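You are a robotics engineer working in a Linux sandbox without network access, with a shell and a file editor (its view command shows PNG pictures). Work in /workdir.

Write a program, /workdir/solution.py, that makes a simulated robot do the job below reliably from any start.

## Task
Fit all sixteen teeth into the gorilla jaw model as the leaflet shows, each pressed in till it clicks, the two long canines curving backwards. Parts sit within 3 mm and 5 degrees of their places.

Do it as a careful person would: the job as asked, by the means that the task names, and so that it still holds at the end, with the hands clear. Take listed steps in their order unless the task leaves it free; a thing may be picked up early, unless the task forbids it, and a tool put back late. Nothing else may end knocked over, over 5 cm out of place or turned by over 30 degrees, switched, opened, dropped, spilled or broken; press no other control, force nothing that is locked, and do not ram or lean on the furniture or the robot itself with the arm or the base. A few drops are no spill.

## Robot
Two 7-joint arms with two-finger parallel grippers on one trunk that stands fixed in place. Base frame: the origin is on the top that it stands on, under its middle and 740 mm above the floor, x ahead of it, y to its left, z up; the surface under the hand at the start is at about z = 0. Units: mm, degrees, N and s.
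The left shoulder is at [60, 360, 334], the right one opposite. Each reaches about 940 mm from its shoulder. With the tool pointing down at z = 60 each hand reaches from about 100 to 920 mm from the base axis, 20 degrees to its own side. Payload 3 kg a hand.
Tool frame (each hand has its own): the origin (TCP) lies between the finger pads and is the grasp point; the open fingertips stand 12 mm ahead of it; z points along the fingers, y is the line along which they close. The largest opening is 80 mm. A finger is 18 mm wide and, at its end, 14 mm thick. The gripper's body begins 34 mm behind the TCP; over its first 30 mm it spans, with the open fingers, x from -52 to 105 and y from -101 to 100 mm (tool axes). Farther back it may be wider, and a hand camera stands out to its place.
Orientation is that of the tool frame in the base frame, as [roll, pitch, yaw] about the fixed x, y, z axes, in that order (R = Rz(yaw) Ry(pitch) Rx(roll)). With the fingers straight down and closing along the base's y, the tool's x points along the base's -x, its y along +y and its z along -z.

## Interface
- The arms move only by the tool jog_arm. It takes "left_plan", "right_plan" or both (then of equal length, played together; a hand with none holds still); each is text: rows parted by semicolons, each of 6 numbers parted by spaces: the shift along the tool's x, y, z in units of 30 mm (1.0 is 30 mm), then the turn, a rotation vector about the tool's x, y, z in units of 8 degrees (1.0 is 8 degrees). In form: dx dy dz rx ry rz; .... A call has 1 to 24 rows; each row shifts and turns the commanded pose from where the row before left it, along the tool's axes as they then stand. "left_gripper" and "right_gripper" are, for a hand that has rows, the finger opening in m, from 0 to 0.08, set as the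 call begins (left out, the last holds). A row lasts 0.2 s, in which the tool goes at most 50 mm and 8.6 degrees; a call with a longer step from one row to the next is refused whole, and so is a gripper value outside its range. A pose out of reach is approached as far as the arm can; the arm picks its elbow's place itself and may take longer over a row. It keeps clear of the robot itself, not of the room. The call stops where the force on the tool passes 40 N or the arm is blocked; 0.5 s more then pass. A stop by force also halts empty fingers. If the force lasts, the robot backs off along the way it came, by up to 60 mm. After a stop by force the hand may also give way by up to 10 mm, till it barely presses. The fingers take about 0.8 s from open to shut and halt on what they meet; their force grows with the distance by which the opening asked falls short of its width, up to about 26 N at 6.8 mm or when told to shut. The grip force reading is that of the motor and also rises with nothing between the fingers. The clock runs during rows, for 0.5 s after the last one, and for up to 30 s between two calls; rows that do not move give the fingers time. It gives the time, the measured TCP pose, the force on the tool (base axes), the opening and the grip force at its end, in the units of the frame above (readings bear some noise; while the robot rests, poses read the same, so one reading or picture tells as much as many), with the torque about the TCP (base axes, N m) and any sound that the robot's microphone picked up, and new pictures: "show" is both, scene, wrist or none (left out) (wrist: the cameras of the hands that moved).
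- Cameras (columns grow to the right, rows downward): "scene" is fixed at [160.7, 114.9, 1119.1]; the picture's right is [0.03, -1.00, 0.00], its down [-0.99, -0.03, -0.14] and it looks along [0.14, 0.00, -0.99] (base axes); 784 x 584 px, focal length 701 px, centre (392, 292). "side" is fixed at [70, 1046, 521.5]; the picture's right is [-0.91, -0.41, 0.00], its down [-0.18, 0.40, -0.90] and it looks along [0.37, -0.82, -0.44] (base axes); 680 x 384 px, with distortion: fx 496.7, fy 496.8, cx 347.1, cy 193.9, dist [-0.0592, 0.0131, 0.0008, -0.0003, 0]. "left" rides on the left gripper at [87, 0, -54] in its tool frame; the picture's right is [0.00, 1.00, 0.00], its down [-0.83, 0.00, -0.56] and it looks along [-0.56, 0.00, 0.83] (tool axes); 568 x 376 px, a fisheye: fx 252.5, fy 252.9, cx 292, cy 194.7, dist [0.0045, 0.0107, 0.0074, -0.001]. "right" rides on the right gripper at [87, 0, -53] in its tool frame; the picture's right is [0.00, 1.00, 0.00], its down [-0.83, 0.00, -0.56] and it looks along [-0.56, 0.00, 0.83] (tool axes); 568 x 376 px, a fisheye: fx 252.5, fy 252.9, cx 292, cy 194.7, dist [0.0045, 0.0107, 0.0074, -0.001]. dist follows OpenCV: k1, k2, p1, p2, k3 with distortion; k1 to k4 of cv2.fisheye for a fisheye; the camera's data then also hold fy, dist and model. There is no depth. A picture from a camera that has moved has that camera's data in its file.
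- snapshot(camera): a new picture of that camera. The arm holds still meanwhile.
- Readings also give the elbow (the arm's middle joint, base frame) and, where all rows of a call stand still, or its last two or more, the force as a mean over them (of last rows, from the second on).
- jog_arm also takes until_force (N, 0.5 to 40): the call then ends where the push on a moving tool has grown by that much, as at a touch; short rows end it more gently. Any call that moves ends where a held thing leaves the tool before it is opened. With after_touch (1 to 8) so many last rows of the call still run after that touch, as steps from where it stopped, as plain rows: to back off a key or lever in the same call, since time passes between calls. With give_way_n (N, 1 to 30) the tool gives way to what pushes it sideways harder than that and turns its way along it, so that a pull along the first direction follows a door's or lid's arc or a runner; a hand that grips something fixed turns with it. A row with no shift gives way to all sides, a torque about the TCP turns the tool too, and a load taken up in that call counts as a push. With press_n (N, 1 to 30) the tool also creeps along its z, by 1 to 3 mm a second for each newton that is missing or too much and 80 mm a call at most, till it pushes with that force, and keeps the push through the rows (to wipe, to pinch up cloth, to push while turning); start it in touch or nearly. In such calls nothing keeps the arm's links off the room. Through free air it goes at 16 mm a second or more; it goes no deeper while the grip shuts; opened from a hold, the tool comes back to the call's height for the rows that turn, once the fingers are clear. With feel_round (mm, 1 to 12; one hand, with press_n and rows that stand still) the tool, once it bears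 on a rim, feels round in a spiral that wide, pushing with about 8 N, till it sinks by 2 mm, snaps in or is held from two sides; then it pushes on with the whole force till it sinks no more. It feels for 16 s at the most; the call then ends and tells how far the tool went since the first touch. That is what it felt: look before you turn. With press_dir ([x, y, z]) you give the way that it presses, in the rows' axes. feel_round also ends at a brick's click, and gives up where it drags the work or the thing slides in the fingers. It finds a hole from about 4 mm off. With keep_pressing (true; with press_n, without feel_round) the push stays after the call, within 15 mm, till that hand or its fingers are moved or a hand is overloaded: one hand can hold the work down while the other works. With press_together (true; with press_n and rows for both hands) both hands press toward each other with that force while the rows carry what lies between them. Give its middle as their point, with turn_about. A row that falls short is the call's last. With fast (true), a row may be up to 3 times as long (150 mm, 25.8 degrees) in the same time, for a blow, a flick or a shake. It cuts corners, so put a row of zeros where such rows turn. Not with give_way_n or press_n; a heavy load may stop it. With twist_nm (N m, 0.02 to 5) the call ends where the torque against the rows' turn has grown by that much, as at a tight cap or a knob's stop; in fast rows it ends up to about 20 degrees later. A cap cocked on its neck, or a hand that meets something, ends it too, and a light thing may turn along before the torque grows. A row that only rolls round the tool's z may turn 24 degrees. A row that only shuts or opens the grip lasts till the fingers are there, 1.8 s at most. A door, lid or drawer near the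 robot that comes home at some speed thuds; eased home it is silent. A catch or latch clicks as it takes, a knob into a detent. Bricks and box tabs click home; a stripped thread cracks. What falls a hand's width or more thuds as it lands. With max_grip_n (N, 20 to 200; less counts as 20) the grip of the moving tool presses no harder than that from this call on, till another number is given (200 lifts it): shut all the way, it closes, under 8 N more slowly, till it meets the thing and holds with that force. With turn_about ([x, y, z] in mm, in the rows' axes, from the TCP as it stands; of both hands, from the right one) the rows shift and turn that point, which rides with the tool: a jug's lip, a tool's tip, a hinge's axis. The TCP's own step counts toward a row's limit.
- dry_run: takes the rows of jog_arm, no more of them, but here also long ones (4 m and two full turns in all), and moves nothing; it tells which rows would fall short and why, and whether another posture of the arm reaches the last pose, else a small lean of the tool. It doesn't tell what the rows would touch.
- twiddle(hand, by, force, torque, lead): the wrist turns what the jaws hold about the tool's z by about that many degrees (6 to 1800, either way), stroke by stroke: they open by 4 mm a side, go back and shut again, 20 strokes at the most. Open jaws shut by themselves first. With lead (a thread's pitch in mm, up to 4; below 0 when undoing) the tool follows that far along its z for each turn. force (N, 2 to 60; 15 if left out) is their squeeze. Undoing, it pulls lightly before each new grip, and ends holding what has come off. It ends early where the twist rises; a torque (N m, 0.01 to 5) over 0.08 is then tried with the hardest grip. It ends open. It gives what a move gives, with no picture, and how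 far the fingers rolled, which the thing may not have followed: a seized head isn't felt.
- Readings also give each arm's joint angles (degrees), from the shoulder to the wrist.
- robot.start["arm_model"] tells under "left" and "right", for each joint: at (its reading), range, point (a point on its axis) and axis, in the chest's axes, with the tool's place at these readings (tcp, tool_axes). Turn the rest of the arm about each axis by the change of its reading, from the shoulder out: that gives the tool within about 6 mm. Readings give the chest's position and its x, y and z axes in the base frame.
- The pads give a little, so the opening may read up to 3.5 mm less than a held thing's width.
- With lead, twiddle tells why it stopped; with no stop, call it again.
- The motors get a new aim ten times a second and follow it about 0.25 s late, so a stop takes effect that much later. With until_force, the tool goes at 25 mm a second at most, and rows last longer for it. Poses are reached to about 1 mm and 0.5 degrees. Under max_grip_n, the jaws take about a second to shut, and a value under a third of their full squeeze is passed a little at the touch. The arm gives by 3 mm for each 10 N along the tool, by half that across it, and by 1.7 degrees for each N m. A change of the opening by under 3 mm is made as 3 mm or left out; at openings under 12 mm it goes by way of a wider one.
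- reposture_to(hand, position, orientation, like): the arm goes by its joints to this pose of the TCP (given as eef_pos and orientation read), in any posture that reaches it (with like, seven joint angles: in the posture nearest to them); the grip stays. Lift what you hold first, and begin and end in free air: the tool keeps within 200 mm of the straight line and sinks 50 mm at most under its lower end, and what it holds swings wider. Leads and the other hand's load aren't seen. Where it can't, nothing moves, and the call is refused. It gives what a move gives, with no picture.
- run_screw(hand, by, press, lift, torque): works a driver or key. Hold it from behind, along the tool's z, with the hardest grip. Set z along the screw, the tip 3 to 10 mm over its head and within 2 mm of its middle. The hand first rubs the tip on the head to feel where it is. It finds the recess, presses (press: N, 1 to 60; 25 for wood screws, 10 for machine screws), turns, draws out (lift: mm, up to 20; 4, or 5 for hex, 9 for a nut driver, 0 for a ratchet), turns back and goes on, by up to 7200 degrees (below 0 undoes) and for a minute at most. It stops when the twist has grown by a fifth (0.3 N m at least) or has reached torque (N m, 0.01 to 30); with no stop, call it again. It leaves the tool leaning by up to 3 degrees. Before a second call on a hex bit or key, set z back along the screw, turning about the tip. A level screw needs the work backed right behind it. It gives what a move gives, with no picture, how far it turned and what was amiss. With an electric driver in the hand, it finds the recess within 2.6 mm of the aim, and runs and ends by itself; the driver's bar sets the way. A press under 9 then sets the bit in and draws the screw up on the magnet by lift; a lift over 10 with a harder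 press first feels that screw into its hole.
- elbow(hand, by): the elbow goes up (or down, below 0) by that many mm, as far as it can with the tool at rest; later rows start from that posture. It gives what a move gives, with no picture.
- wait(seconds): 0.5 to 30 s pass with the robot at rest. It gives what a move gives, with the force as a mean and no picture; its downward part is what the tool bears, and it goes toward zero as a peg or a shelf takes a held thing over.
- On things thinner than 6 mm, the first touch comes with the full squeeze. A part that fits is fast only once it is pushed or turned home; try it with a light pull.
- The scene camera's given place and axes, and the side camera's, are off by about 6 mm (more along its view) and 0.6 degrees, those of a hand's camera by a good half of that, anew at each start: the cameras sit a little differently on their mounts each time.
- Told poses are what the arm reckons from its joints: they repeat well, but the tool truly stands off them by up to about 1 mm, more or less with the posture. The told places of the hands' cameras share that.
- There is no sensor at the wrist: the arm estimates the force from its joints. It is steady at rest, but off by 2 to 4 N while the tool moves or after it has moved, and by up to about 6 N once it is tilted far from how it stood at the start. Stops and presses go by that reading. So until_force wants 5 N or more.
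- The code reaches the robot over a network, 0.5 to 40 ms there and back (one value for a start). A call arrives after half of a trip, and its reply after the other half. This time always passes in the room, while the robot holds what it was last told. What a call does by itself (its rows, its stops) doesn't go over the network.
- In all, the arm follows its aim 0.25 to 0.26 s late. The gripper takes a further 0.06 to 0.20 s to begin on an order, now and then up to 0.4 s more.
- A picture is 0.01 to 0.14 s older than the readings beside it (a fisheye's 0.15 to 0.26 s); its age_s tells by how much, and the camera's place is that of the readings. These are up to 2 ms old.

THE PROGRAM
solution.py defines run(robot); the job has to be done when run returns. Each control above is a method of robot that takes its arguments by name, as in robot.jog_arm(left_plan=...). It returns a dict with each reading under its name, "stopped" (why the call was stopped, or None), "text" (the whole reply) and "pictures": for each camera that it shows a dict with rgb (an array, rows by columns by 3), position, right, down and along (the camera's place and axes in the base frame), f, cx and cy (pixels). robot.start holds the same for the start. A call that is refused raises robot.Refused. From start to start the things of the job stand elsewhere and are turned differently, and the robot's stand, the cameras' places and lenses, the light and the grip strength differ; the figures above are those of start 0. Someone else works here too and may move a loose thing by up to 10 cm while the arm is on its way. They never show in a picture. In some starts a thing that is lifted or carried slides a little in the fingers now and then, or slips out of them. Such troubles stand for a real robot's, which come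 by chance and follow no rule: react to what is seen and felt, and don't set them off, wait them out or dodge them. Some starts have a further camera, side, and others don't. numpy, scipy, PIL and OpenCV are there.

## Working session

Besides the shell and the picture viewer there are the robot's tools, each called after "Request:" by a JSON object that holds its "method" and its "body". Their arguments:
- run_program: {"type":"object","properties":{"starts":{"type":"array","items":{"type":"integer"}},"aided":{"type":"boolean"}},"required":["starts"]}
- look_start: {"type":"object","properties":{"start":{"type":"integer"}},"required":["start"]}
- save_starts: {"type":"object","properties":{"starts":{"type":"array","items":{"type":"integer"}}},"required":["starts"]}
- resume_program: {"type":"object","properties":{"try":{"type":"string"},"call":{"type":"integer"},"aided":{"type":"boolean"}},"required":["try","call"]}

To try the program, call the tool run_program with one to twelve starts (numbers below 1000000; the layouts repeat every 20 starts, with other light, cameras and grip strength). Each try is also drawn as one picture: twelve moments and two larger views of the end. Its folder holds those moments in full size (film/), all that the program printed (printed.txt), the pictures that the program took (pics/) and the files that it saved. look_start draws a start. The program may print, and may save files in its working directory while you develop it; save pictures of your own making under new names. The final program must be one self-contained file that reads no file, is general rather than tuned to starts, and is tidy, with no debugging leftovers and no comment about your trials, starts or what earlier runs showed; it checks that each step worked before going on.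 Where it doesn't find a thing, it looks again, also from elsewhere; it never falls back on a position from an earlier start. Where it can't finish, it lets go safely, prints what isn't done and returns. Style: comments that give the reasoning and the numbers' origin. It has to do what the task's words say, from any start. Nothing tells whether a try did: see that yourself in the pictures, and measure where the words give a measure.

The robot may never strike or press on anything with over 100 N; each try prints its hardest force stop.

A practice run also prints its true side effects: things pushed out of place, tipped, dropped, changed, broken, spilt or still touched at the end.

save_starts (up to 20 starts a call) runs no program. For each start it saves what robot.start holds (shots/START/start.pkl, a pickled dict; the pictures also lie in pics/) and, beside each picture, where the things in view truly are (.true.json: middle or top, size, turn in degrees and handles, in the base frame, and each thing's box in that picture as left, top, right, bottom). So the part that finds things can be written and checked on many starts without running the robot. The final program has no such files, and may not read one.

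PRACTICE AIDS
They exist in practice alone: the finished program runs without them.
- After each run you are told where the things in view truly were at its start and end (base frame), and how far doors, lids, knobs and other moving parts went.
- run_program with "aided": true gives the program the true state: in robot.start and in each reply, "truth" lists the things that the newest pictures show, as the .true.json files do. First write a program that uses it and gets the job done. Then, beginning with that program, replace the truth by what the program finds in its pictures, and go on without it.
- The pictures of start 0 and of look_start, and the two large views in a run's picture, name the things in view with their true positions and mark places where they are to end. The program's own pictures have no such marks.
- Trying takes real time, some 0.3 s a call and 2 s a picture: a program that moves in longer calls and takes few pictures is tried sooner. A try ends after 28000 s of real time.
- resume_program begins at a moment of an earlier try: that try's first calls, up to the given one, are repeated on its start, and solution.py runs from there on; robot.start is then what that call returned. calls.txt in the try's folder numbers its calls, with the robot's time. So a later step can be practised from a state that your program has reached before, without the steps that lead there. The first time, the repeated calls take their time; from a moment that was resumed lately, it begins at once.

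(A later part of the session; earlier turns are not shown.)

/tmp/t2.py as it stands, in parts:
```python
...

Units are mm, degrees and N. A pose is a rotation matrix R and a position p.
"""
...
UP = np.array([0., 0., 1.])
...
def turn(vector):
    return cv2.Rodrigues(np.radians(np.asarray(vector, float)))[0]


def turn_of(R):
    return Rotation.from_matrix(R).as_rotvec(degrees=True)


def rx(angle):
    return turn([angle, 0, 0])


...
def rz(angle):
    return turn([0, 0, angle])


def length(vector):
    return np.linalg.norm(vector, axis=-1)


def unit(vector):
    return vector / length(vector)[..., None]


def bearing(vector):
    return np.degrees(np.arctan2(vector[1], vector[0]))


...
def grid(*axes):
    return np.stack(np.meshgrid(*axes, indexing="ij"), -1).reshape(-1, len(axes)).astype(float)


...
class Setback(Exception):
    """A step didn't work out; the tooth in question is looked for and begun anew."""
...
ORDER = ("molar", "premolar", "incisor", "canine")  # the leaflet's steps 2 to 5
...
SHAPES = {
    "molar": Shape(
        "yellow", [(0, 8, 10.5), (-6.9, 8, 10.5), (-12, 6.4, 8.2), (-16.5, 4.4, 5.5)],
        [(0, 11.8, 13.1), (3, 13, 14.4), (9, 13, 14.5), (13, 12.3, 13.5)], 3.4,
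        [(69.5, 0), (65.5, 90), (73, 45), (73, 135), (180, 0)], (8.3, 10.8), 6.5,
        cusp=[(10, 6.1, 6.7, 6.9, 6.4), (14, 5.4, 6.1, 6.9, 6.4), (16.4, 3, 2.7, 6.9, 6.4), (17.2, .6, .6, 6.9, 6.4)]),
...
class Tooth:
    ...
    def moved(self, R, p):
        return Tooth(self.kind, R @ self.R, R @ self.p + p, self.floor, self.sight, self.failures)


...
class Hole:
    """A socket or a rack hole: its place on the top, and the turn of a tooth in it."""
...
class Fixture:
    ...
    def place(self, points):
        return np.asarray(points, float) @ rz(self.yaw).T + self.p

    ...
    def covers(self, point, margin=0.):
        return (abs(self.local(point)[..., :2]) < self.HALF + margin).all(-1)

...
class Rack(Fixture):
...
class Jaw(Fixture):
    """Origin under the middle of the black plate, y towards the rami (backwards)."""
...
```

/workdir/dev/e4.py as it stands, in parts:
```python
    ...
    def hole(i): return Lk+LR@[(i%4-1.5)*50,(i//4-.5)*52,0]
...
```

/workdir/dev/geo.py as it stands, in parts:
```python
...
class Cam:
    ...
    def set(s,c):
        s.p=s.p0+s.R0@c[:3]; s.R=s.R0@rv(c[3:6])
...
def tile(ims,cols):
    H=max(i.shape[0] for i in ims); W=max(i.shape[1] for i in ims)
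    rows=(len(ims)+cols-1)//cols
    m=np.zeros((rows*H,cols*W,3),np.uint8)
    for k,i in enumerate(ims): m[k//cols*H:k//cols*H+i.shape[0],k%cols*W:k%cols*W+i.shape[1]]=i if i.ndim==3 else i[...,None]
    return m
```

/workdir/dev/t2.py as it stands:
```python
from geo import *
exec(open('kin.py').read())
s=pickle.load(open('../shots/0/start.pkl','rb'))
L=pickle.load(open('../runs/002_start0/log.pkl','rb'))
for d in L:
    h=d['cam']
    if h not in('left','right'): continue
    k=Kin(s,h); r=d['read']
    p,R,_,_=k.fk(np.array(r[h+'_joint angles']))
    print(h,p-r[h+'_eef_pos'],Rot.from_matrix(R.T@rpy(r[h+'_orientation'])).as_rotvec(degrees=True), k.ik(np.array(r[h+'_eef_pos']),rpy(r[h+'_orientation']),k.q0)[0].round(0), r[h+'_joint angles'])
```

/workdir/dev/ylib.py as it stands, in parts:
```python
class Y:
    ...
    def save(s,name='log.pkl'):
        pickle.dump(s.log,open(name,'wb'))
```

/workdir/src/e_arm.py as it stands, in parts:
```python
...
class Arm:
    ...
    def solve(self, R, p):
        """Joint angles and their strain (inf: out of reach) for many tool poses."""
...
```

View /workdir/v/a.png

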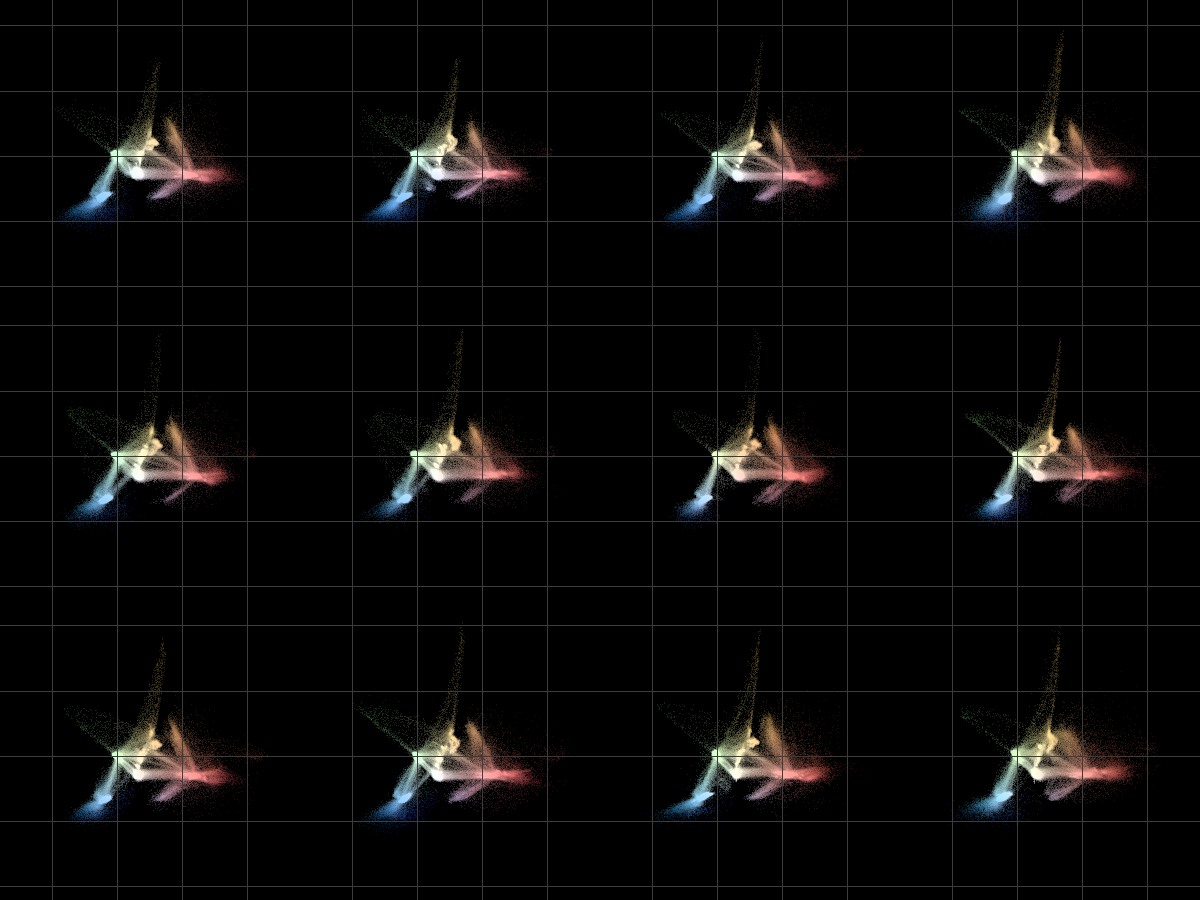

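```bash
cd /workdir/src; cat > c_view.py <<'EOF'
# ---------------------------------------------------------------- pictures

# Colours as log(R/G), log(B/G) and log brightness, each less the mat's own: that
# takes out the light and the camera's cast. Mean and spread of each material.
PALETTE = {
    "mat": ((0, 0, -.1), (.03, .035, .3)),
    "rack": ((-.13, .33, -.25), (.07, .06, .3)),
    "gum": ((.65, .14, 0), (.15, .07, .3)),
    "dark": ((.12, .15, -1.1), (.15, .15, .35)),
    "grey": ((.16, .15, .1), (.03, .025, .35)),
    "ivory": ((.18, .07, .25), (.035, .04, .3)),
    "root": ((.28, -.16, .05), (.05, .08, .3)),
    "yellow": ((.33, -.55, -.1), (.06, .2, .3)),
    "green": ((-.22, -.2, -.4), (.12, .08, .3)),
    "blue": ((-.3, .5, -.5), (.1, .1, .3)),
    "red": ((.8, -.02, -.4), (.2, .08, .3)),
}
TIPS = ("yellow", "green", "blue", "red")
LABELS = ("none", "under", "ivory", "root") + TIPS


def classify(rgb):
    """For each material, how likely each pixel is to show it."""
    logs = np.log(cv2.GaussianBlur(rgb, (0, 0), .6) + 8)  # the 8 quiets the grain of dark pixels
    features = np.dstack([logs[..., 0] - logs[..., 1], logs[..., 2] - logs[..., 1], logs.mean(-1)])
    sample = features[::4, ::4].reshape(-1, 3)
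    sample = sample[(sample[:, 0] < -.02) & (sample[:, 1] < -.02) & (sample[:, 2] > 3.7)]  # greenish and lit
    if len(sample) < 100:
        raise Setback("the picture shows next to nothing of the mat")
    mat = np.median(sample, 0)
    for _ in range(3):
        mat = np.median(sample[np.argsort(length(sample[:, :2] - mat[:2]))[:len(sample) // 2]], 0)
    odds = {}
    for name, (mean, spread) in PALETTE.items():
        off = (features - np.float32(mat + mean)) / np.float32(spread)
        odds[name] = (1 + np.einsum("ijk,ijk->ij", off, off) / 5) ** -4 / np.float32(np.prod(spread))  # long-tailed
    total = sum(odds.values())
    return {name: value / total for name, value in odds.items()}


def sample(image, uv):
    uv = uv.astype(np.float32)
    return cv2.remap(image, uv[..., 0], uv[..., 1], cv2.INTER_LINEAR)


def blocked(eye, points, solids):
    """Which points lie behind or inside the solids, each a pose and boxes in its frame."""
    hit = np.zeros(len(points), bool)
    for R, p, boxes in solids:
        start = (eye - p) @ R
        shares = (boxes[:, :, None] - start) / ((points - eye) @ R + 1e-9)
        enter, leave = shares.min(1).max(-1), shares.max(1).min(-1)
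        hit |= ((enter < leave) & (enter < .99) & (leave > 0)).any(0)
    return hit


class View:
    """A picture with its camera. mount is the camera's shift and turn from its told place."""

    def __init__(self, picture, mount=np.zeros(6)):
        self.rgb = picture["rgb"].astype(np.float32)
        self.told_p = np.array(picture["position"], float)
        self.told_R = Rotation.from_matrix(np.c_[picture["right"], picture["down"], picture["along"]]).as_matrix()
        self.focal = np.array([picture["f"], picture.get("fy", picture["f"])])
        self.centre = np.array([picture["cx"], picture["cy"]])
        self.fisheye = np.r_[picture["dist"][::-1], 1] if picture.get("model") == "fisheye" else None
        self.remount(mount)
        self.shows = shows = classify(self.rgb)
        self.hand = []  # the hand's own solids, where it is in the picture
        # What a pixel says for (above 0) or against each label of a drawn tooth. Another tooth
        # colour counts little against it, for blur mixes them, and so does a rack, which may hide it.
        tips = sum(shows[name] for name in TIPS)
        base = .7 * (shows["ivory"] + shows["root"] + shows["rack"] + shows["grey"]) - 1
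        self.evidence = np.dstack([0 * base, 0 * base] + [base + .7 * tips + 1.3 * shows[n] for n in LABELS[2:4]]
                                  + [base - 2 * tips + 6 * shows[n] for n in TIPS])

    def remount(self, mount):
        self.R, self.p = self.told_R @ turn(mount[3:]), self.told_p + self.told_R @ mount[:3]

    def project(self, points):
        local = (points - self.p) @ self.R
        if self.fisheye is None:
            return local[..., :2] / local[..., 2:] * self.focal + self.centre
        radius = length(local[..., :2]) + 1e-9
        angle = np.arctan2(radius, local[..., 2])
        scale = angle * np.polyval(self.fisheye, angle * angle) / radius
        return local[..., :2] * scale[..., None] * self.focal + self.centre

    def ray(self, uv):
        flat = (uv - self.centre) / self.focal
        radius = length(flat)[..., None] + 1e-9
        angle = np.arctan(radius) if self.fisheye is None else radius
        for _ in range(0 if self.fisheye is None else 6):
            angle = radius / np.polyval(self.fisheye, angle * angle)
        return np.concatenate([flat / radius * np.sin(angle), np.cos(angle)], -1) @ self.R.T

    def on_level(self, uv, z):
        ray = self.ray(uv)
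        return self.p + ray * (z - self.p[2]) / np.minimum(ray[..., 2:], -1e-3)

    def sight(self, points):
        """Pixels per mm."""
        return self.focal[0] / length(points - self.p)

    def frames(self, points, margin=6):
        uv, (height, width) = self.project(points), self.rgb.shape[:2]
        inside = ((uv > margin) & (uv < np.array([width, height]) - margin)).all(-1)
        if self.fisheye is not None:  # the image circle's rim, and the hand's body at the bottom
            inside &= (length(uv - self.centre) < 275 - margin) & (uv[..., 1] < .9 * height - margin)
        return inside

    def slopes(self, points, normals):
        """How far each point's pixel goes along its normal for a step along x, y and z."""
        return ((self.project(points[:, None] + .01 * np.eye(3)) - self.project(points)[:, None])
                * normals[:, None]).sum(-1) / .01

    def scan(self, image, uv, normals, reach):
        """The image along short lines across an edge, in quarter pixels, with 3 px extra each end."""
        return sample(image, uv[:, None] + np.arange(-4 * reach - 12, 4 * reach + 13)[:, None] / 4 * normals[:, None])


def peaks(strength, gate):
    """On each scan line, the offset (px) and strength of the best step that the gate lets pass."""
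    rows, middle = np.arange(len(strength)), strength.shape[1] // 2
    best = (strength * gate)[:, 12:-12].argmax(1) + 12
    for _ in range(4):  # the gate only picks the step; its place is the strength's own peak
        best = best + np.sign(strength[rows, best + 1] - strength[rows, best - 1]).astype(int) * (
            np.maximum(strength[rows, best + 1], strength[rows, best - 1]) > strength[rows, best])
    before, top, after = (strength[rows, best + i] for i in (-1, 0, 1))
    fine = np.clip((before - after) / np.minimum(2 * (before - 2 * top + after), -1e-6), -1, 1)
    return (best - middle + fine) / 4, np.where(top >= np.maximum(before, after), top * gate[rows, best], 0)


def steps_in(profile):
    """Change per pixel along scan lines."""
    return 4 * ndimage.gaussian_filter1d(profile, 2.5, axis=1, order=1)


def edge_weight(off, reach):
    """Edges are good to about half a pixel; those far off are likely something else's."""
    return 4 / (1 + (off / (.25 * reach)) ** 2)


# ---------------------------------------------------------------- finding teeth

def draw(shape, uv, eye_z, size):
    """Labels of a tooth whose vertices fall on uv, far pieces first, and each piece's outline."""
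    order = (shape.tip, "root", "ivory") if eye_z > 0 else (
        (shape.tip, "ivory", "under", "root") if eye_z > shape.vertices[0, 2] else ("ivory", "under", "root", shape.tip))
    image, hulls = np.zeros(size[::-1], np.uint8), []
    for depth, name in enumerate(order):
        for colour, first, last in zip(shape.colours, shape.starts, shape.starts[1:]):
            if colour == name:
                hull = cv2.convexHull(uv[first:last].astype(np.float32), returnPoints=False)[:, 0] + first
                cv2.fillConvexPoly(image, np.round(uv[hull] * 16).astype(np.int32), LABELS.index(name), shift=4)
                hulls.append((hull, LABELS.index(name), [0] + [LABELS.index(n) for n in order[:depth]]))
    return image, hulls


class Sketch:
    """A tooth as a view would show it, drawn three times as fine as the picture."""

    def __init__(self, view, tooth):
        self.view, self.tooth = view, tooth
        self.points = tooth.shape.vertices @ tooth.R.T + tooth.p
        self.uv = view.project(self.points)
        self.corner = np.floor(self.uv.min(0)) - 4
        size = (3 * (self.uv.max(0) - self.corner + 4)).astype(int)
        self.image, self.hulls = draw(tooth.shape, 3 * (self.uv - self.corner), (view.p - tooth.p) @ tooth.R[:, 2], size)

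    def pixels(self):
        """Rows, columns and labels of the picture's pixels that it covers."""
        rows, columns = np.nonzero(self.image[::3, ::3])
        labels = self.image[3 * rows, 3 * columns]
        rows, columns = rows + int(self.corner[1]), columns + int(self.corner[0])
        keep = (rows >= 0) & (rows < self.view.rgb.shape[0]) & (columns >= 0) & (columns < self.view.rgb.shape[1])
        return rows[keep], columns[keep], labels[keep]

    def support(self, evidence):
        """The evidence for it, summed (in square mm) and as a mean."""
        values = evidence[self.pixels()]
        return values.sum() / self.view.sight(self.tooth.p) ** 2, values.sum() / max(len(values), 1)

    def edges(self, reach, solids):
        """Points on its visible borders, their normals, the way to the picture's edge, and if there is one."""
        def label_at(uv):
            return self.image[tuple(np.round(3 * (uv - self.corner)).astype(int).T[::-1])]

        found = []
        for hull, label, behind in self.hulls:
            sides = self.uv[np.roll(hull, -1)] - self.uv[hull]
            run = np.cumsum(length(sides))
            marks = np.arange(1, run[-1], 2.5)
            i = np.searchsorted(run, marks)
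            share = 1 - (run[i] - marks)[:, None] / length(sides[i])[:, None]
            uv, normals = self.uv[hull[i]] + share * sides[i], unit(sides[i])[:, ::-1] * (1, -1)
            seen = ((label_at(uv - .8 * normals) == label) & np.isin(label_at(uv + .5 * normals), behind)
                    & (label_at(uv + 2 * normals) != label) & (label > 1))
            points = self.points[hull[i]] * (1 - share) + self.points[np.roll(hull, -1)[i]] * share
            found.append((points[seen], normals[seen], np.full(seen.sum(), label)))
        points, normals, labels = map(np.concatenate, zip(*found))
        view = self.view
        seen = view.frames(points, 3) & ~blocked(view.p, points, solids)
        points, normals, labels = points[seen], normals[seen], labels[seen]
        if not len(points):
            return points, normals, np.zeros(0), np.zeros(0, bool)
        uv = view.project(points)
        colour = view.scan(view.rgb, uv, normals, reach)
        grey = colour.mean(-1, keepdims=True)  # hue counts more: shadows change only the grey
        strength = length(steps_in(np.concatenate([grey, 2.5 * (colour - grey)], -1)))
        own = np.zeros_like(strength)
        for label in set(labels):
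            these = labels == label
            own[these] = view.scan(view.shows[LABELS[label]], uv[these], normals[these], reach)
        # A true border has the piece's colour 2 px inside and something else 2 px outside.
        off, strength = peaks(strength, (.3 + np.roll(own, 8, 1)) * (1.3 - np.roll(own, -8, 1)) / 1.69)
        return points, normals, off, strength > 1.5


def fit_tooth(views, guess, spread, solids=(), axes=np.eye(3), reaches=(5, 4, 3, 2, 2)):
    """Move a tooth till its outline lies on the pictures' edges.

    spread tells how far it may be from the guess, along and about the axes.
    Returns the tooth and the share of its outline that has an edge within a pixel.
    """
    tooth, frame = guess, np.kron(np.eye(2), axes)
    prior = frame @ np.diag(1 / np.square(spread)) @ frame.T
    for reach in reaches:
        H = prior.copy()
        g = prior @ np.r_[guess.middle - tooth.middle, turn_of(guess.R @ tooth.R.T)]
        met = []
        for view in views:
            points, normals, off, found = Sketch(view, tooth).edges(reach, solids)
            slopes = view.slopes(points, normals)
            J = np.hstack([slopes, np.radians(np.cross(points - tooth.middle, slopes))])
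            # Neighbouring points err alike, so four of them count as one.
            weight = found * edge_weight(off, reach) / 4
            H += J.T @ (J * weight[:, None])
            g += J.T @ (weight * off)
            met.append((found & (abs(off) < 1)).sum() / max(len(off), 15))
        change = np.linalg.solve(H, g)
        R = turn(change[3:])
        tooth = tooth.moved(R, tooth.middle - R @ tooth.middle + change[:3])
    tooth.sight = float(max(view.sight(tooth.p) for view in views))
    return tooth, min(met)


class Finder:
    """Finds lying teeth by comparing the picture with drawings of every way that they can lie."""
    CELL, SIDE, SHIFT = 2., 41, 6  # drawings of 41 cells of 2 mm hold a canine; they slide 6 cells each way
    LYING = (8, 8, .8, 5, 5, 20)   # only its place on the floor and its heading are open

    def __init__(self):
        self.poses, self.banks = [], {}
        for kind, shape in SHAPES.items():
            for (tilt, roll), heading in itertools.product(shape.rests, range(0, 360, 15)):
                R = rz(heading) @ rx(tilt) @ rz(roll)
                p = -shape.waist * R[:, 2] * (1, 1, 0) - (shape.vertices @ R[2]).min() * UP
                self.poses.append(Tooth(kind, R, p))

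    def bank(self, slope):
        """The drawings as seen along +y, looking down by slope."""
        if slope not in self.banks:
            axes, images = rx(-90 - slope), []
            for tooth in self.poses:
                uv = (tooth.shape.vertices @ tooth.R.T + tooth.p - tooth.middle) @ axes[:, :2] / self.CELL
                images.append(draw(tooth.shape, uv + self.SIDE // 2, -axes[:, 2] @ tooth.R[:, 2], (self.SIDE,) * 2)[0])
            self.banks[slope] = (np.array(images)[:, None] == np.arange(2, len(LABELS))[:, None, None]).reshape(
                len(images), -1).astype(np.float32)
        return self.banks[slope]

    def guesses(self, view, evidence, pixel, floor):
        """The drawings that best explain the picture round a pixel, as teeth on that floor."""
        ray = view.ray(pixel)
        facing, slope = rz(bearing(ray) - 90), np.degrees(np.arcsin(-ray[2]))
        axes = (facing @ rx(-90 - slope))[:, :2]
        cells = np.arange(-(self.SIDE // 2) - self.SHIFT, self.SIDE // 2 + self.SHIFT + 1) * self.CELL
        plane = view.on_level(pixel, floor + 12) + np.dstack(np.meshgrid(cells, cells)) @ axes.T
        uv = view.project(plane)
        patch = np.array([sample(np.ascontiguousarray(evidence[..., i]), uv) for i in range(2, len(LABELS))])
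        windows = np.lib.stride_tricks.sliding_window_view(patch, (self.SIDE, self.SIDE), (1, 2))
        count = 2 * self.SHIFT + 1
        scores = windows.transpose(1, 2, 0, 3, 4).reshape(count * count, -1) @ self.bank(15 * round(slope / 15)).T
        picked = []
        for i in np.argsort(-scores.max(0)):
            tooth = self.poses[i]
            if len(picked) == 5 or scores[:, i].max() < .6 * scores.max():
                break
            # A few unlike ones: no more than three of a kind, and none that only differs by a step in heading.
            alike = [t for t in picked if t.kind == tooth.kind]
            if len(alike) < 3 and all(length(turn_of(facing @ tooth.R @ t.R.T)) > 32 for t in alike):
                row, column = np.array(divmod(scores[:, i].argmax(), count)) + self.SIDE // 2
                middle = view.on_level(uv[row, column], floor + tooth.middle[2])
                picked.append(tooth.moved(facing, middle - tooth.middle))
                picked[-1].floor = floor
        return picked

    def find(self, view, world, allowed):
        """The teeth in a view, and points for what looks like tooth but fits none.

        allowed tells which points to care about.
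        """
        evidence, teeth, strays = view.evidence.copy(), [], []
        left = view.shows["ivory"] > .5
        pixels = np.argwhere(left)[:, ::-1]
        points = view.on_level(pixels, 12)
        left[left] = allowed(points) & view.frames(points) & ~blocked(view.p, points, view.hand + world.pale_solids())
        for _ in range(30):
            # Begin at the thickest patch of ivory; even an incisor on its side is 10 mm wide.
            depth = cv2.distanceTransform(left.astype(np.uint8), cv2.DIST_L2, 3)
            pixel = np.array(np.unravel_index(depth.argmax(), depth.shape)[::-1])
            sight = view.sight(view.on_level(pixel, 12))
            if depth.max() < max(2.5, 3 * sight):
                break
            options = [(guess, self.LYING) for floor in world.floors(view, pixel)
                       for guess in self.guesses(view, evidence, pixel.astype(float), floor)]
            options += [(guess, STANDING) for guess in world.standing(view, pixel)]
            best, best_score = None, 0
            for guess, spread in options:
                tooth, met = fit_tooth([view], guess, spread, world.solids() + view.hand, reaches=(4, 3, 2, 2))
                total, mean = Sketch(view, tooth).support(evidence)
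                if mean > .35 and met > .4 and total * met > best_score and world.has_room(tooth):
                    best, best_score, tooth.note = tooth, total * met, (mean, met)
            done = np.zeros(left.shape, np.uint8)
            cv2.circle(done, pixel.tolist(), int(depth.max()) + 1, 1, -1)
            if best is None:
                strays.append(np.r_[view.on_level(pixel, 14), depth.max() / sight + 4])
            else:
                teeth.append(best)
                rows, columns, _ = Sketch(view, best).pixels()
                evidence[rows, columns] = np.minimum(evidence[rows, columns], -.2)
                done[rows, columns] = 1
            left &= cv2.dilate(done, np.ones((3, 3))) == 0
        return teeth, strays


STANDING = (1, 1, .7, 4, 4, 5)  # the play of a tooth in its hole


EOF
cat > d_fix.py <<'EOF'
# ---------------------------------------------------------------- finding the jaw, the racks and the leaflet

class Leaflet(Fixture):
    """An A3 board. Origin in the middle of its foot; it leans back along x by 30 degrees or a little more."""
    HALF = np.array([0, 215])
    FACE = grid(np.linspace(0, 300, 21), np.linspace(-215, 215, 30)) @ [[.5, 0, .866], [0, 1, 0]]


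def inside(xy, low, high, margin=0):
    return ((xy > np.array(low)[:2] - margin) & (xy < np.array(high)[:2] + margin)).all(-1)


def stencils(sort):
    """What to expect from above: rows of height, materials, and weights for points round the origin."""
    def solid(blocks, rim):
        return lambda xy: (2 * np.any([inside(xy, *b) for b in blocks], 0)
                           - 1. * np.any([inside(xy, *b, rim) for b in blocks], 0))

    if sort is Rack:
        top = solid(Rack.BLOCKS, 15)
        return [(Rack.TOP, ["rack"], lambda xy: top(xy) - 4 * (abs(xy[..., None, :] - Rack.PLACES).max(-1) < 6).any(-1))]
    if sort is Jaw:
        return [(Jaw.TOP, ["gum", "ivory"], solid(Jaw.BLOCKS[1:4], 12)),
                (Jaw.PLATE, ["dark"], lambda xy: .5 * solid(Jaw.BLOCKS[:1], 15)(xy) * ~inside(xy, (-70, -115), (70, 130)))]
    return [(0, ["grey", "ivory", "dark", "root", "gum"],
             lambda xy: 2 * inside(xy, (0, -212), (80, 212)) - 1. * inside(xy, (-40, -260), (80, 260)))]


def search(view, sort, centre, reach, yaws, cell):
    """Slide a fixture's stencils over the picture: its yaw, place and the share of a perfect match."""
    size = int((length(sort.HALF) + (60 if sort is Leaflet else 15)) / cell)
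    near = np.dstack(np.meshgrid(*[np.arange(-size, size + 1) * cell] * 2))
    far = np.dstack(np.meshgrid(*[np.arange(-size - int(r / cell), size + int(r / cell) + 1) * cell + c
                                  for r, c in zip(reach, centre)]))
    layers = []
    for height, names, weights in stencils(sort):
        points = np.dstack([far, np.full(far.shape[:2], height)])
        shown = sample(sum(view.shows[name] for name in names), view.project(points))
        layers.append((np.float32((2 * shown - 1) * view.frames(points)), np.float32(weights(near))))
    perfect, best = sum(abs(stencil).sum() for _, stencil in layers), (-np.inf,)
    for yaw in yaws:
        spin = cv2.getRotationMatrix2D((size, size), -float(yaw), 1)
        score = sum(cv2.matchTemplate(image, cv2.warpAffine(stencil, spin, stencil.shape), cv2.TM_CCORR)
                    for image, stencil in layers)
        row, column = np.unravel_index(score.argmax(), score.shape)
        best = max(best, (score.max() / perfect, yaw, *far[row + size, column + size]))
    return best[1], np.array([best[2], best[3], 0]), best[0]


def border(x, y, half, z, count, share):
    """Points on the straight middles of a rectangle's sides, and their outward normals."""
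    normals = np.repeat([[1., 0, 0], [-1, 0, 0], [0, 1, 0], [0, -1, 0]], count, 0)
    along = np.tile(np.linspace(-share, share, count), 4)[:, None] * abs(normals[:, [1, 0, 2]])
    return (normals + along) * np.r_[half, 0] + (x, y, z), normals


def hole_border(fixture, hole):
    half = SHAPES[hole.kind].socket + fixture.PLAY
    return border(hole.x, hole.y, half[::-1] if hole.yaw else half, fixture.TOP, 3, .5)


def scan_border(view, fixture, points, normals, mix, reach, solids, far_only=False):
    """The visible ones of these border points, their normals in the picture, and the steps across them.

    mix is the blend of red, green and blue that rises outwards there.
    """
    placed, outward = fixture.place(points), normals @ rz(fixture.yaw).T
    uv = view.project(placed)
    across = unit(view.project(placed + .1 * np.cross(UP, outward)) - uv)[:, ::-1] * (1, -1)
    scale = ((view.project(placed + .1 * outward) - uv) * across).sum(1) / .1
    seen = view.frames(placed) & (abs(scale) > .6) & ~blocked(view.p, placed + UP, solids + view.hand)
    if far_only:  # a near edge borders on its own side wall and hardly shows
        seen &= ((view.p - placed) * outward).sum(1) < 0
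    across = (across * np.sign(scale)[:, None])[seen]
    if not seen.any():
        return points[seen], across, np.zeros((0, 8 * reach + 25))
    return points[seen], across, steps_in(view.scan(view.rgb, uv[seen], across, reach) @ np.float32(mix))


def fixture_edges(view, fixture, holes, reach, solids):
    """Points on a fixture's rims, their normals, the way to the picture's edge, and if there is one."""
    rack = isinstance(fixture, Rack)
    found = [scan_border(view, fixture, *border(0, 0, fixture.HALF - .3, fixture.BLOCKS[0, 1, 2], 14, .9),
                         (.5, .5, -1) if rack else (0, 1, 0), reach, solids, far_only=True)]
    if holes:
        rims = map(np.vstack, zip(*[hole_border(fixture, hole) for hole in holes]))
        found.append(scan_border(view, fixture, *rims, (0, .5, .5) if rack else (1, 0, 0), reach, solids))
    points, normals, strength = map(np.concatenate, zip(*found))
    off, strength = peaks(strength, np.ones_like(strength))
    return fixture.place(points), normals, off, strength > 3


def read_holes(views, rack, solids):
    """Each hole of a rack is made for one kind of tooth, lengthwise or across: tell them by their size."""
    holes = []
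    for x, y in rack.PLACES:
        options = [Hole(kind, x, y, yaw) for kind in ORDER for yaw in (0, 90)]
        steps = [np.concatenate([scan_border(view, rack, *hole_border(rack, hole), (0, .5, .5), 0, solids)[2][:, 12]
                                 for view in views]) for hole in options]
        scores = [np.sqrt(np.maximum(s, 0)).mean() if len(s) >= 10 else 0 for s in steps]
        if max(scores) > 2:  # else something covers it
            holes.append(options[int(np.argmax(scores))])
            holes[-1].note = np.sort(scores)[-2:]
    return holes


def adjust(views, fixtures, solids, mount=None, reaches=(6, 4, 3, 2, 2)):
    """Move fixtures till their rims lie on the pictures' edges; given a mount, refine that too.

    fixtures pairs each with its empty holes. Returns the mount and, for each
    fixture and view, how many of its rim points were looked at and how many met.
    """
    first = np.array([[*f.p, f.yaw] for f, _ in fixtures]).ravel()
    count, calibrate = len(first), mount is not None
    # Unknowns: x, y, z and yaw of each fixture, the mount, and for each view the arm's
    # error of about half a mm. The mount's spread is the stated one; a fixture's height is
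    # known, but the arm's idea of it is not.
    spread = np.r_[np.tile([20, 20, .3 if calibrate else .7, 10], len(fixtures)),
                   np.array([4, 4, 4, .5, .5, .5]) if calibrate else np.full(6, 1e-3),
                   np.tile([.5, .5, .5, .06, .06, .06] if calibrate else np.full(6, 1e-3), len(views))]
    state = np.zeros(len(spread))
    state[2:count:4] = first[2::4]
    state[count:count + 6] = mount if calibrate else 0
    for reach in reaches:
        H, g, met = np.diag(spread ** -2.), -state / spread ** 2, np.zeros((len(fixtures), len(views), 2))
        for (j, view), (i, (fixture, holes)) in itertools.product(enumerate(views), enumerate(fixtures)):
            own = slice(count + 6 * j + 6, count + 6 * j + 12)
            if calibrate:
                view.remount(state[count:count + 6] + state[own])
            points, normals, off, found = fixture_edges(view, fixture, holes, reach, solids())
            slopes, J = view.slopes(points, normals), np.zeros((len(points), len(state)))
            J[:, 4 * i:4 * i + 4] = np.c_[slopes, np.radians(np.cross(points - fixture.p, slopes)[:, 2])]
            J[:, count:count + 6] = J[:, own] = -np.c_[slopes @ view.R,
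                                                       np.radians(np.cross(points - view.p, slopes)) @ view.R]
            weight = found * edge_weight(off, reach) / 3  # the three points of a side err alike
            H += J.T @ (J * weight[:, None])
            g += J.T @ (weight * off)
            met[i, j] = len(off), (found & (abs(off) < 1)).sum()
        change = np.linalg.solve(H, g)
        state += change
        for (fixture, _), step in zip(fixtures, change[:count].reshape(-1, 4)):
            fixture.p, fixture.yaw = fixture.p + step[:3], fixture.yaw + step[3]
    return state[count:count + 6], met


EOF
cat > /tmp/t.py <<'EOF'
import pickle,sys,time
np.set_printoptions(precision=2,suppress=True,linewidth=200)
sys.path.insert(0,'/workdir/dev'); import geo,json
ims=[]
for n in range(20):
    pic=pickle.load(open(f'../shots/{n}/start.pkl','rb'))['pictures']['scene'] if n not in(1,3,5,7,8,10) else pickle.load(open(f'../runs/006_start{n}/log.pkl','rb'))[0]['pic']
    t=time.time(); v=View(pic); tr=json.load(open(f'../shots/{n}/pics/000_scene.true.json'))['things'][0]
    j=search(v,Jaw,(400,0),(280,450),range(0,360,3),4)
    rs=[search(v,Rack,(400,j[1][1]+s*330),(280,260),range(0,180,3),4) for s in(1,-1)]
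    l=search(v,Leaflet,(580,0),(160,450),range(-20,21,2),5)
    print(n,j,tr['centre'][:2],tr['yaw'],rs,l,round(time.time()-t,1))
    im=v.rgb.copy()
    for f in [Jaw(*j[:2],[]),Rack(*rs[0][:2],[]),Rack(*rs[1][:2],[])]:
        for b in f.BLOCKS:
            P=np.array([[b[0,0],b[0,1],b[1,2]],[b[1,0],b[0,1],b[1,2]],[b[1,0],b[1,1],b[1,2]],[b[0,0],b[1,1],b[1,2]]]); cv2.polylines(im,[v.project(f.place(P)).astype(np.int32)],True,(255,0,255),1)
    f=Leaflet(*l[:2],[]); cv2.polylines(im,[v.project(f.place(Leaflet.FACE[[0,29,-1,-30]])).astype(np.int32)],True,(255,0,0),2)
    ims.append(cv2.resize(im,None,fx=.45,fy=.45,interpolation=cv2.INTER_AREA))
geo.save('../v/a.png',geo.tile(ims,4))
EOF
cat a_base.py b_models.py c_view.py d_fix.py /tmp/t.py > /tmp/t2.py; python /tmp/t2.py | sed 's/np.float[0-9]*//g; s/array//g; s/\(\.[0-9][0-9]\)[0-9]*/\1/g; s/  */ /g'
```

```text
0 (99, ([256, 152, 0]), (0.35)) [263.0, 138.0] 99.0 [(78, ([396, 394, 0]), (0.75)), (96, ([ 400, -106, 0]), (0.77))] (0, ([605, 210, 0]), (0.80)) 0.6
1 (255, ([300, -56, 0]), (0.37)) [294.0, -56.0] -103.0 [(87, ([404, 194, 0]), (0.77)), (99, ([ 400, -302, 0]), (0.78))] (0, ([610, 0, 0]), (0.88)) 0.5
2 (270, ([420, -24, 0]), (0.42)) [423.0, -10.0] -90.0 [(90, ([396, 234, 0]), (0.78)), (96, ([ 404, -282, 0]), (0.77))] (-6, ([590, 70, 0]), (0.66)) 0.5
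3 (279, ([380, 156, 0]), (0.30)) [379.0, 145.0] -82.0 [(84, ([408, 410, 0]), (0.77)), (96, ([ 408, -106, 0]), (0.78))] (-2, ([590, 100, 0]), (0.87)) 0.6
4 (99, ([368, 72, 0]), (0.33)) [359.0, 65.0] 100.0 [(90, ([396, 366, 0]), (0.73)), (90, ([ 408, -158, 0]), (0.74))] (-2, ([615, 160, 0]), (0.81)) 0.5
5 (96, ([420, 124, 0]), (0.30)) [432.0, 121.0] 94.0 [(84, ([396, 402, 0]), (0.68)), (90, ([ 400, -106, 0]), (0.75))] (0, ([595, 180, 0]), (0.87)) 0.8
6 (270, ([428, 104, 0]), (0.38)) [423.0, 90.0] -90.0 [(84, ([412, 362, 0]), (0.73)), (96, ([ 412, -154, 0]), (0.75))] (-2, ([585, 130, 0]), (0.75)) 0.4
7 (90, ([296, 8, 0]), (0.36)) [310.0, 11.0] 88.0 [(84, ([340, 294, 0]), (0.74)), (96, ([ 344, -222, 0]), (0.77))] (-2, ([505, -65, 0]), (0.83)) 0.5
8 (270, ([372, 140, 0]), (0.34)) [373.0, 140.0] -90.0 [(84, ([356, 398, 0]), (0.74)), (96, ([ 360, -114, 0]), (0.73))] (-6, ([540, 170, 0]), (0.81)) 0.4
9 (270, ([428, 32, 0]), (0.42)) [426.0, 28.0] -91.0 [(84, ([404, 302, 0]), (0.71)), (87, ([ 392, -218, 0]), (0.76))] (2, ([595, 105, 0]), (0.82)) 0.4
10 (273, ([308, 80, 0]), (0.33)) [306.0, 91.0] -88.0 [(90, ([356, 330, 0]), (0.76)), (96, ([ 412, -186, 0]), (0.73))] (4, ([605, -15, 0]), (0.85)) 0.7
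11 (273, ([444, 52, 0]), (0.37)) [443.0, 62.0] -87.0 [(84, ([408, 338, 0]), (0.77)), (93, ([ 424, -174, 0]), (0.78))] (4, ([605, 175, 0]), (0.69)) 0.5
12 (270, ([248, 72, 0]), (0.37)) [263.0, 69.0] -91.0 [(87, ([336, 342, 0]), (0.74)), (96, ([ 316, -146, 0]), (0.77))] (-4, ([530, 80, 0]), (0.89)) 0.4
13 (270, ([408, -16, 0]), (0.36)) [386.0, -10.0] -90.0 [(84, ([380, 250, 0]), (0.72)), (96, ([ 388, -286, 0]), (0.71))] (0, ([560, -25, 0]), (0.70)) 0.4
14 (270, ([368, -52, 0]), (0.45)) [376.0, -60.0] -91.0 [(90, ([352, 202, 0]), (0.75)), (96, ([ 352, -306, 0]), (0.75))] (0, ([555, -35, 0]), (0.84)) 0.4
15 (276, ([344, 96, 0]), (0.32)) [335.0, 87.0] -84.0 [(84, ([412, 358, 0]), (0.72)), (96, ([ 412, -158, 0]), (0.74))] (0, ([605, 65, 0]), (0.89)) 0.3
16 (90, ([344, -24, 0]), (0.34)) [354.0, -12.0] 91.0 [(84, ([396, 234, 0]), (0.76)), (93, ([ 396, -282, 0]), (0.57))] (0, ([590, -5, 0]), (0.72)) 0.3
17 (270, ([416, 0, 0]), (0.34)) [407.0, -4.0] -92.0 [(84, ([416, 258, 0]), (0.68)), (96, ([ 420, -266, 0]), (0.69))] (-4, ([615, -15, 0]), (0.84)) 0.4
18 (270, ([372, 40, 0]), (0.36)) [373.0, 40.0] -90.0 [(81, ([356, 274, 0]), (0.74)), (84, ([ 360, -246, 0]), (0.78))] (0, ([550, 160, 0]), (0.82)) 0.4
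19 (276, ([296, -20, 0]), (0.35)) [297.0, -22.0] -83.0 [(84, ([404, 250, 0]), (0.74)), (87, ([ 336, -246, 0]), (0.78))] (2, ([ 590, -140, 0]), (0.83)) 0.3
```

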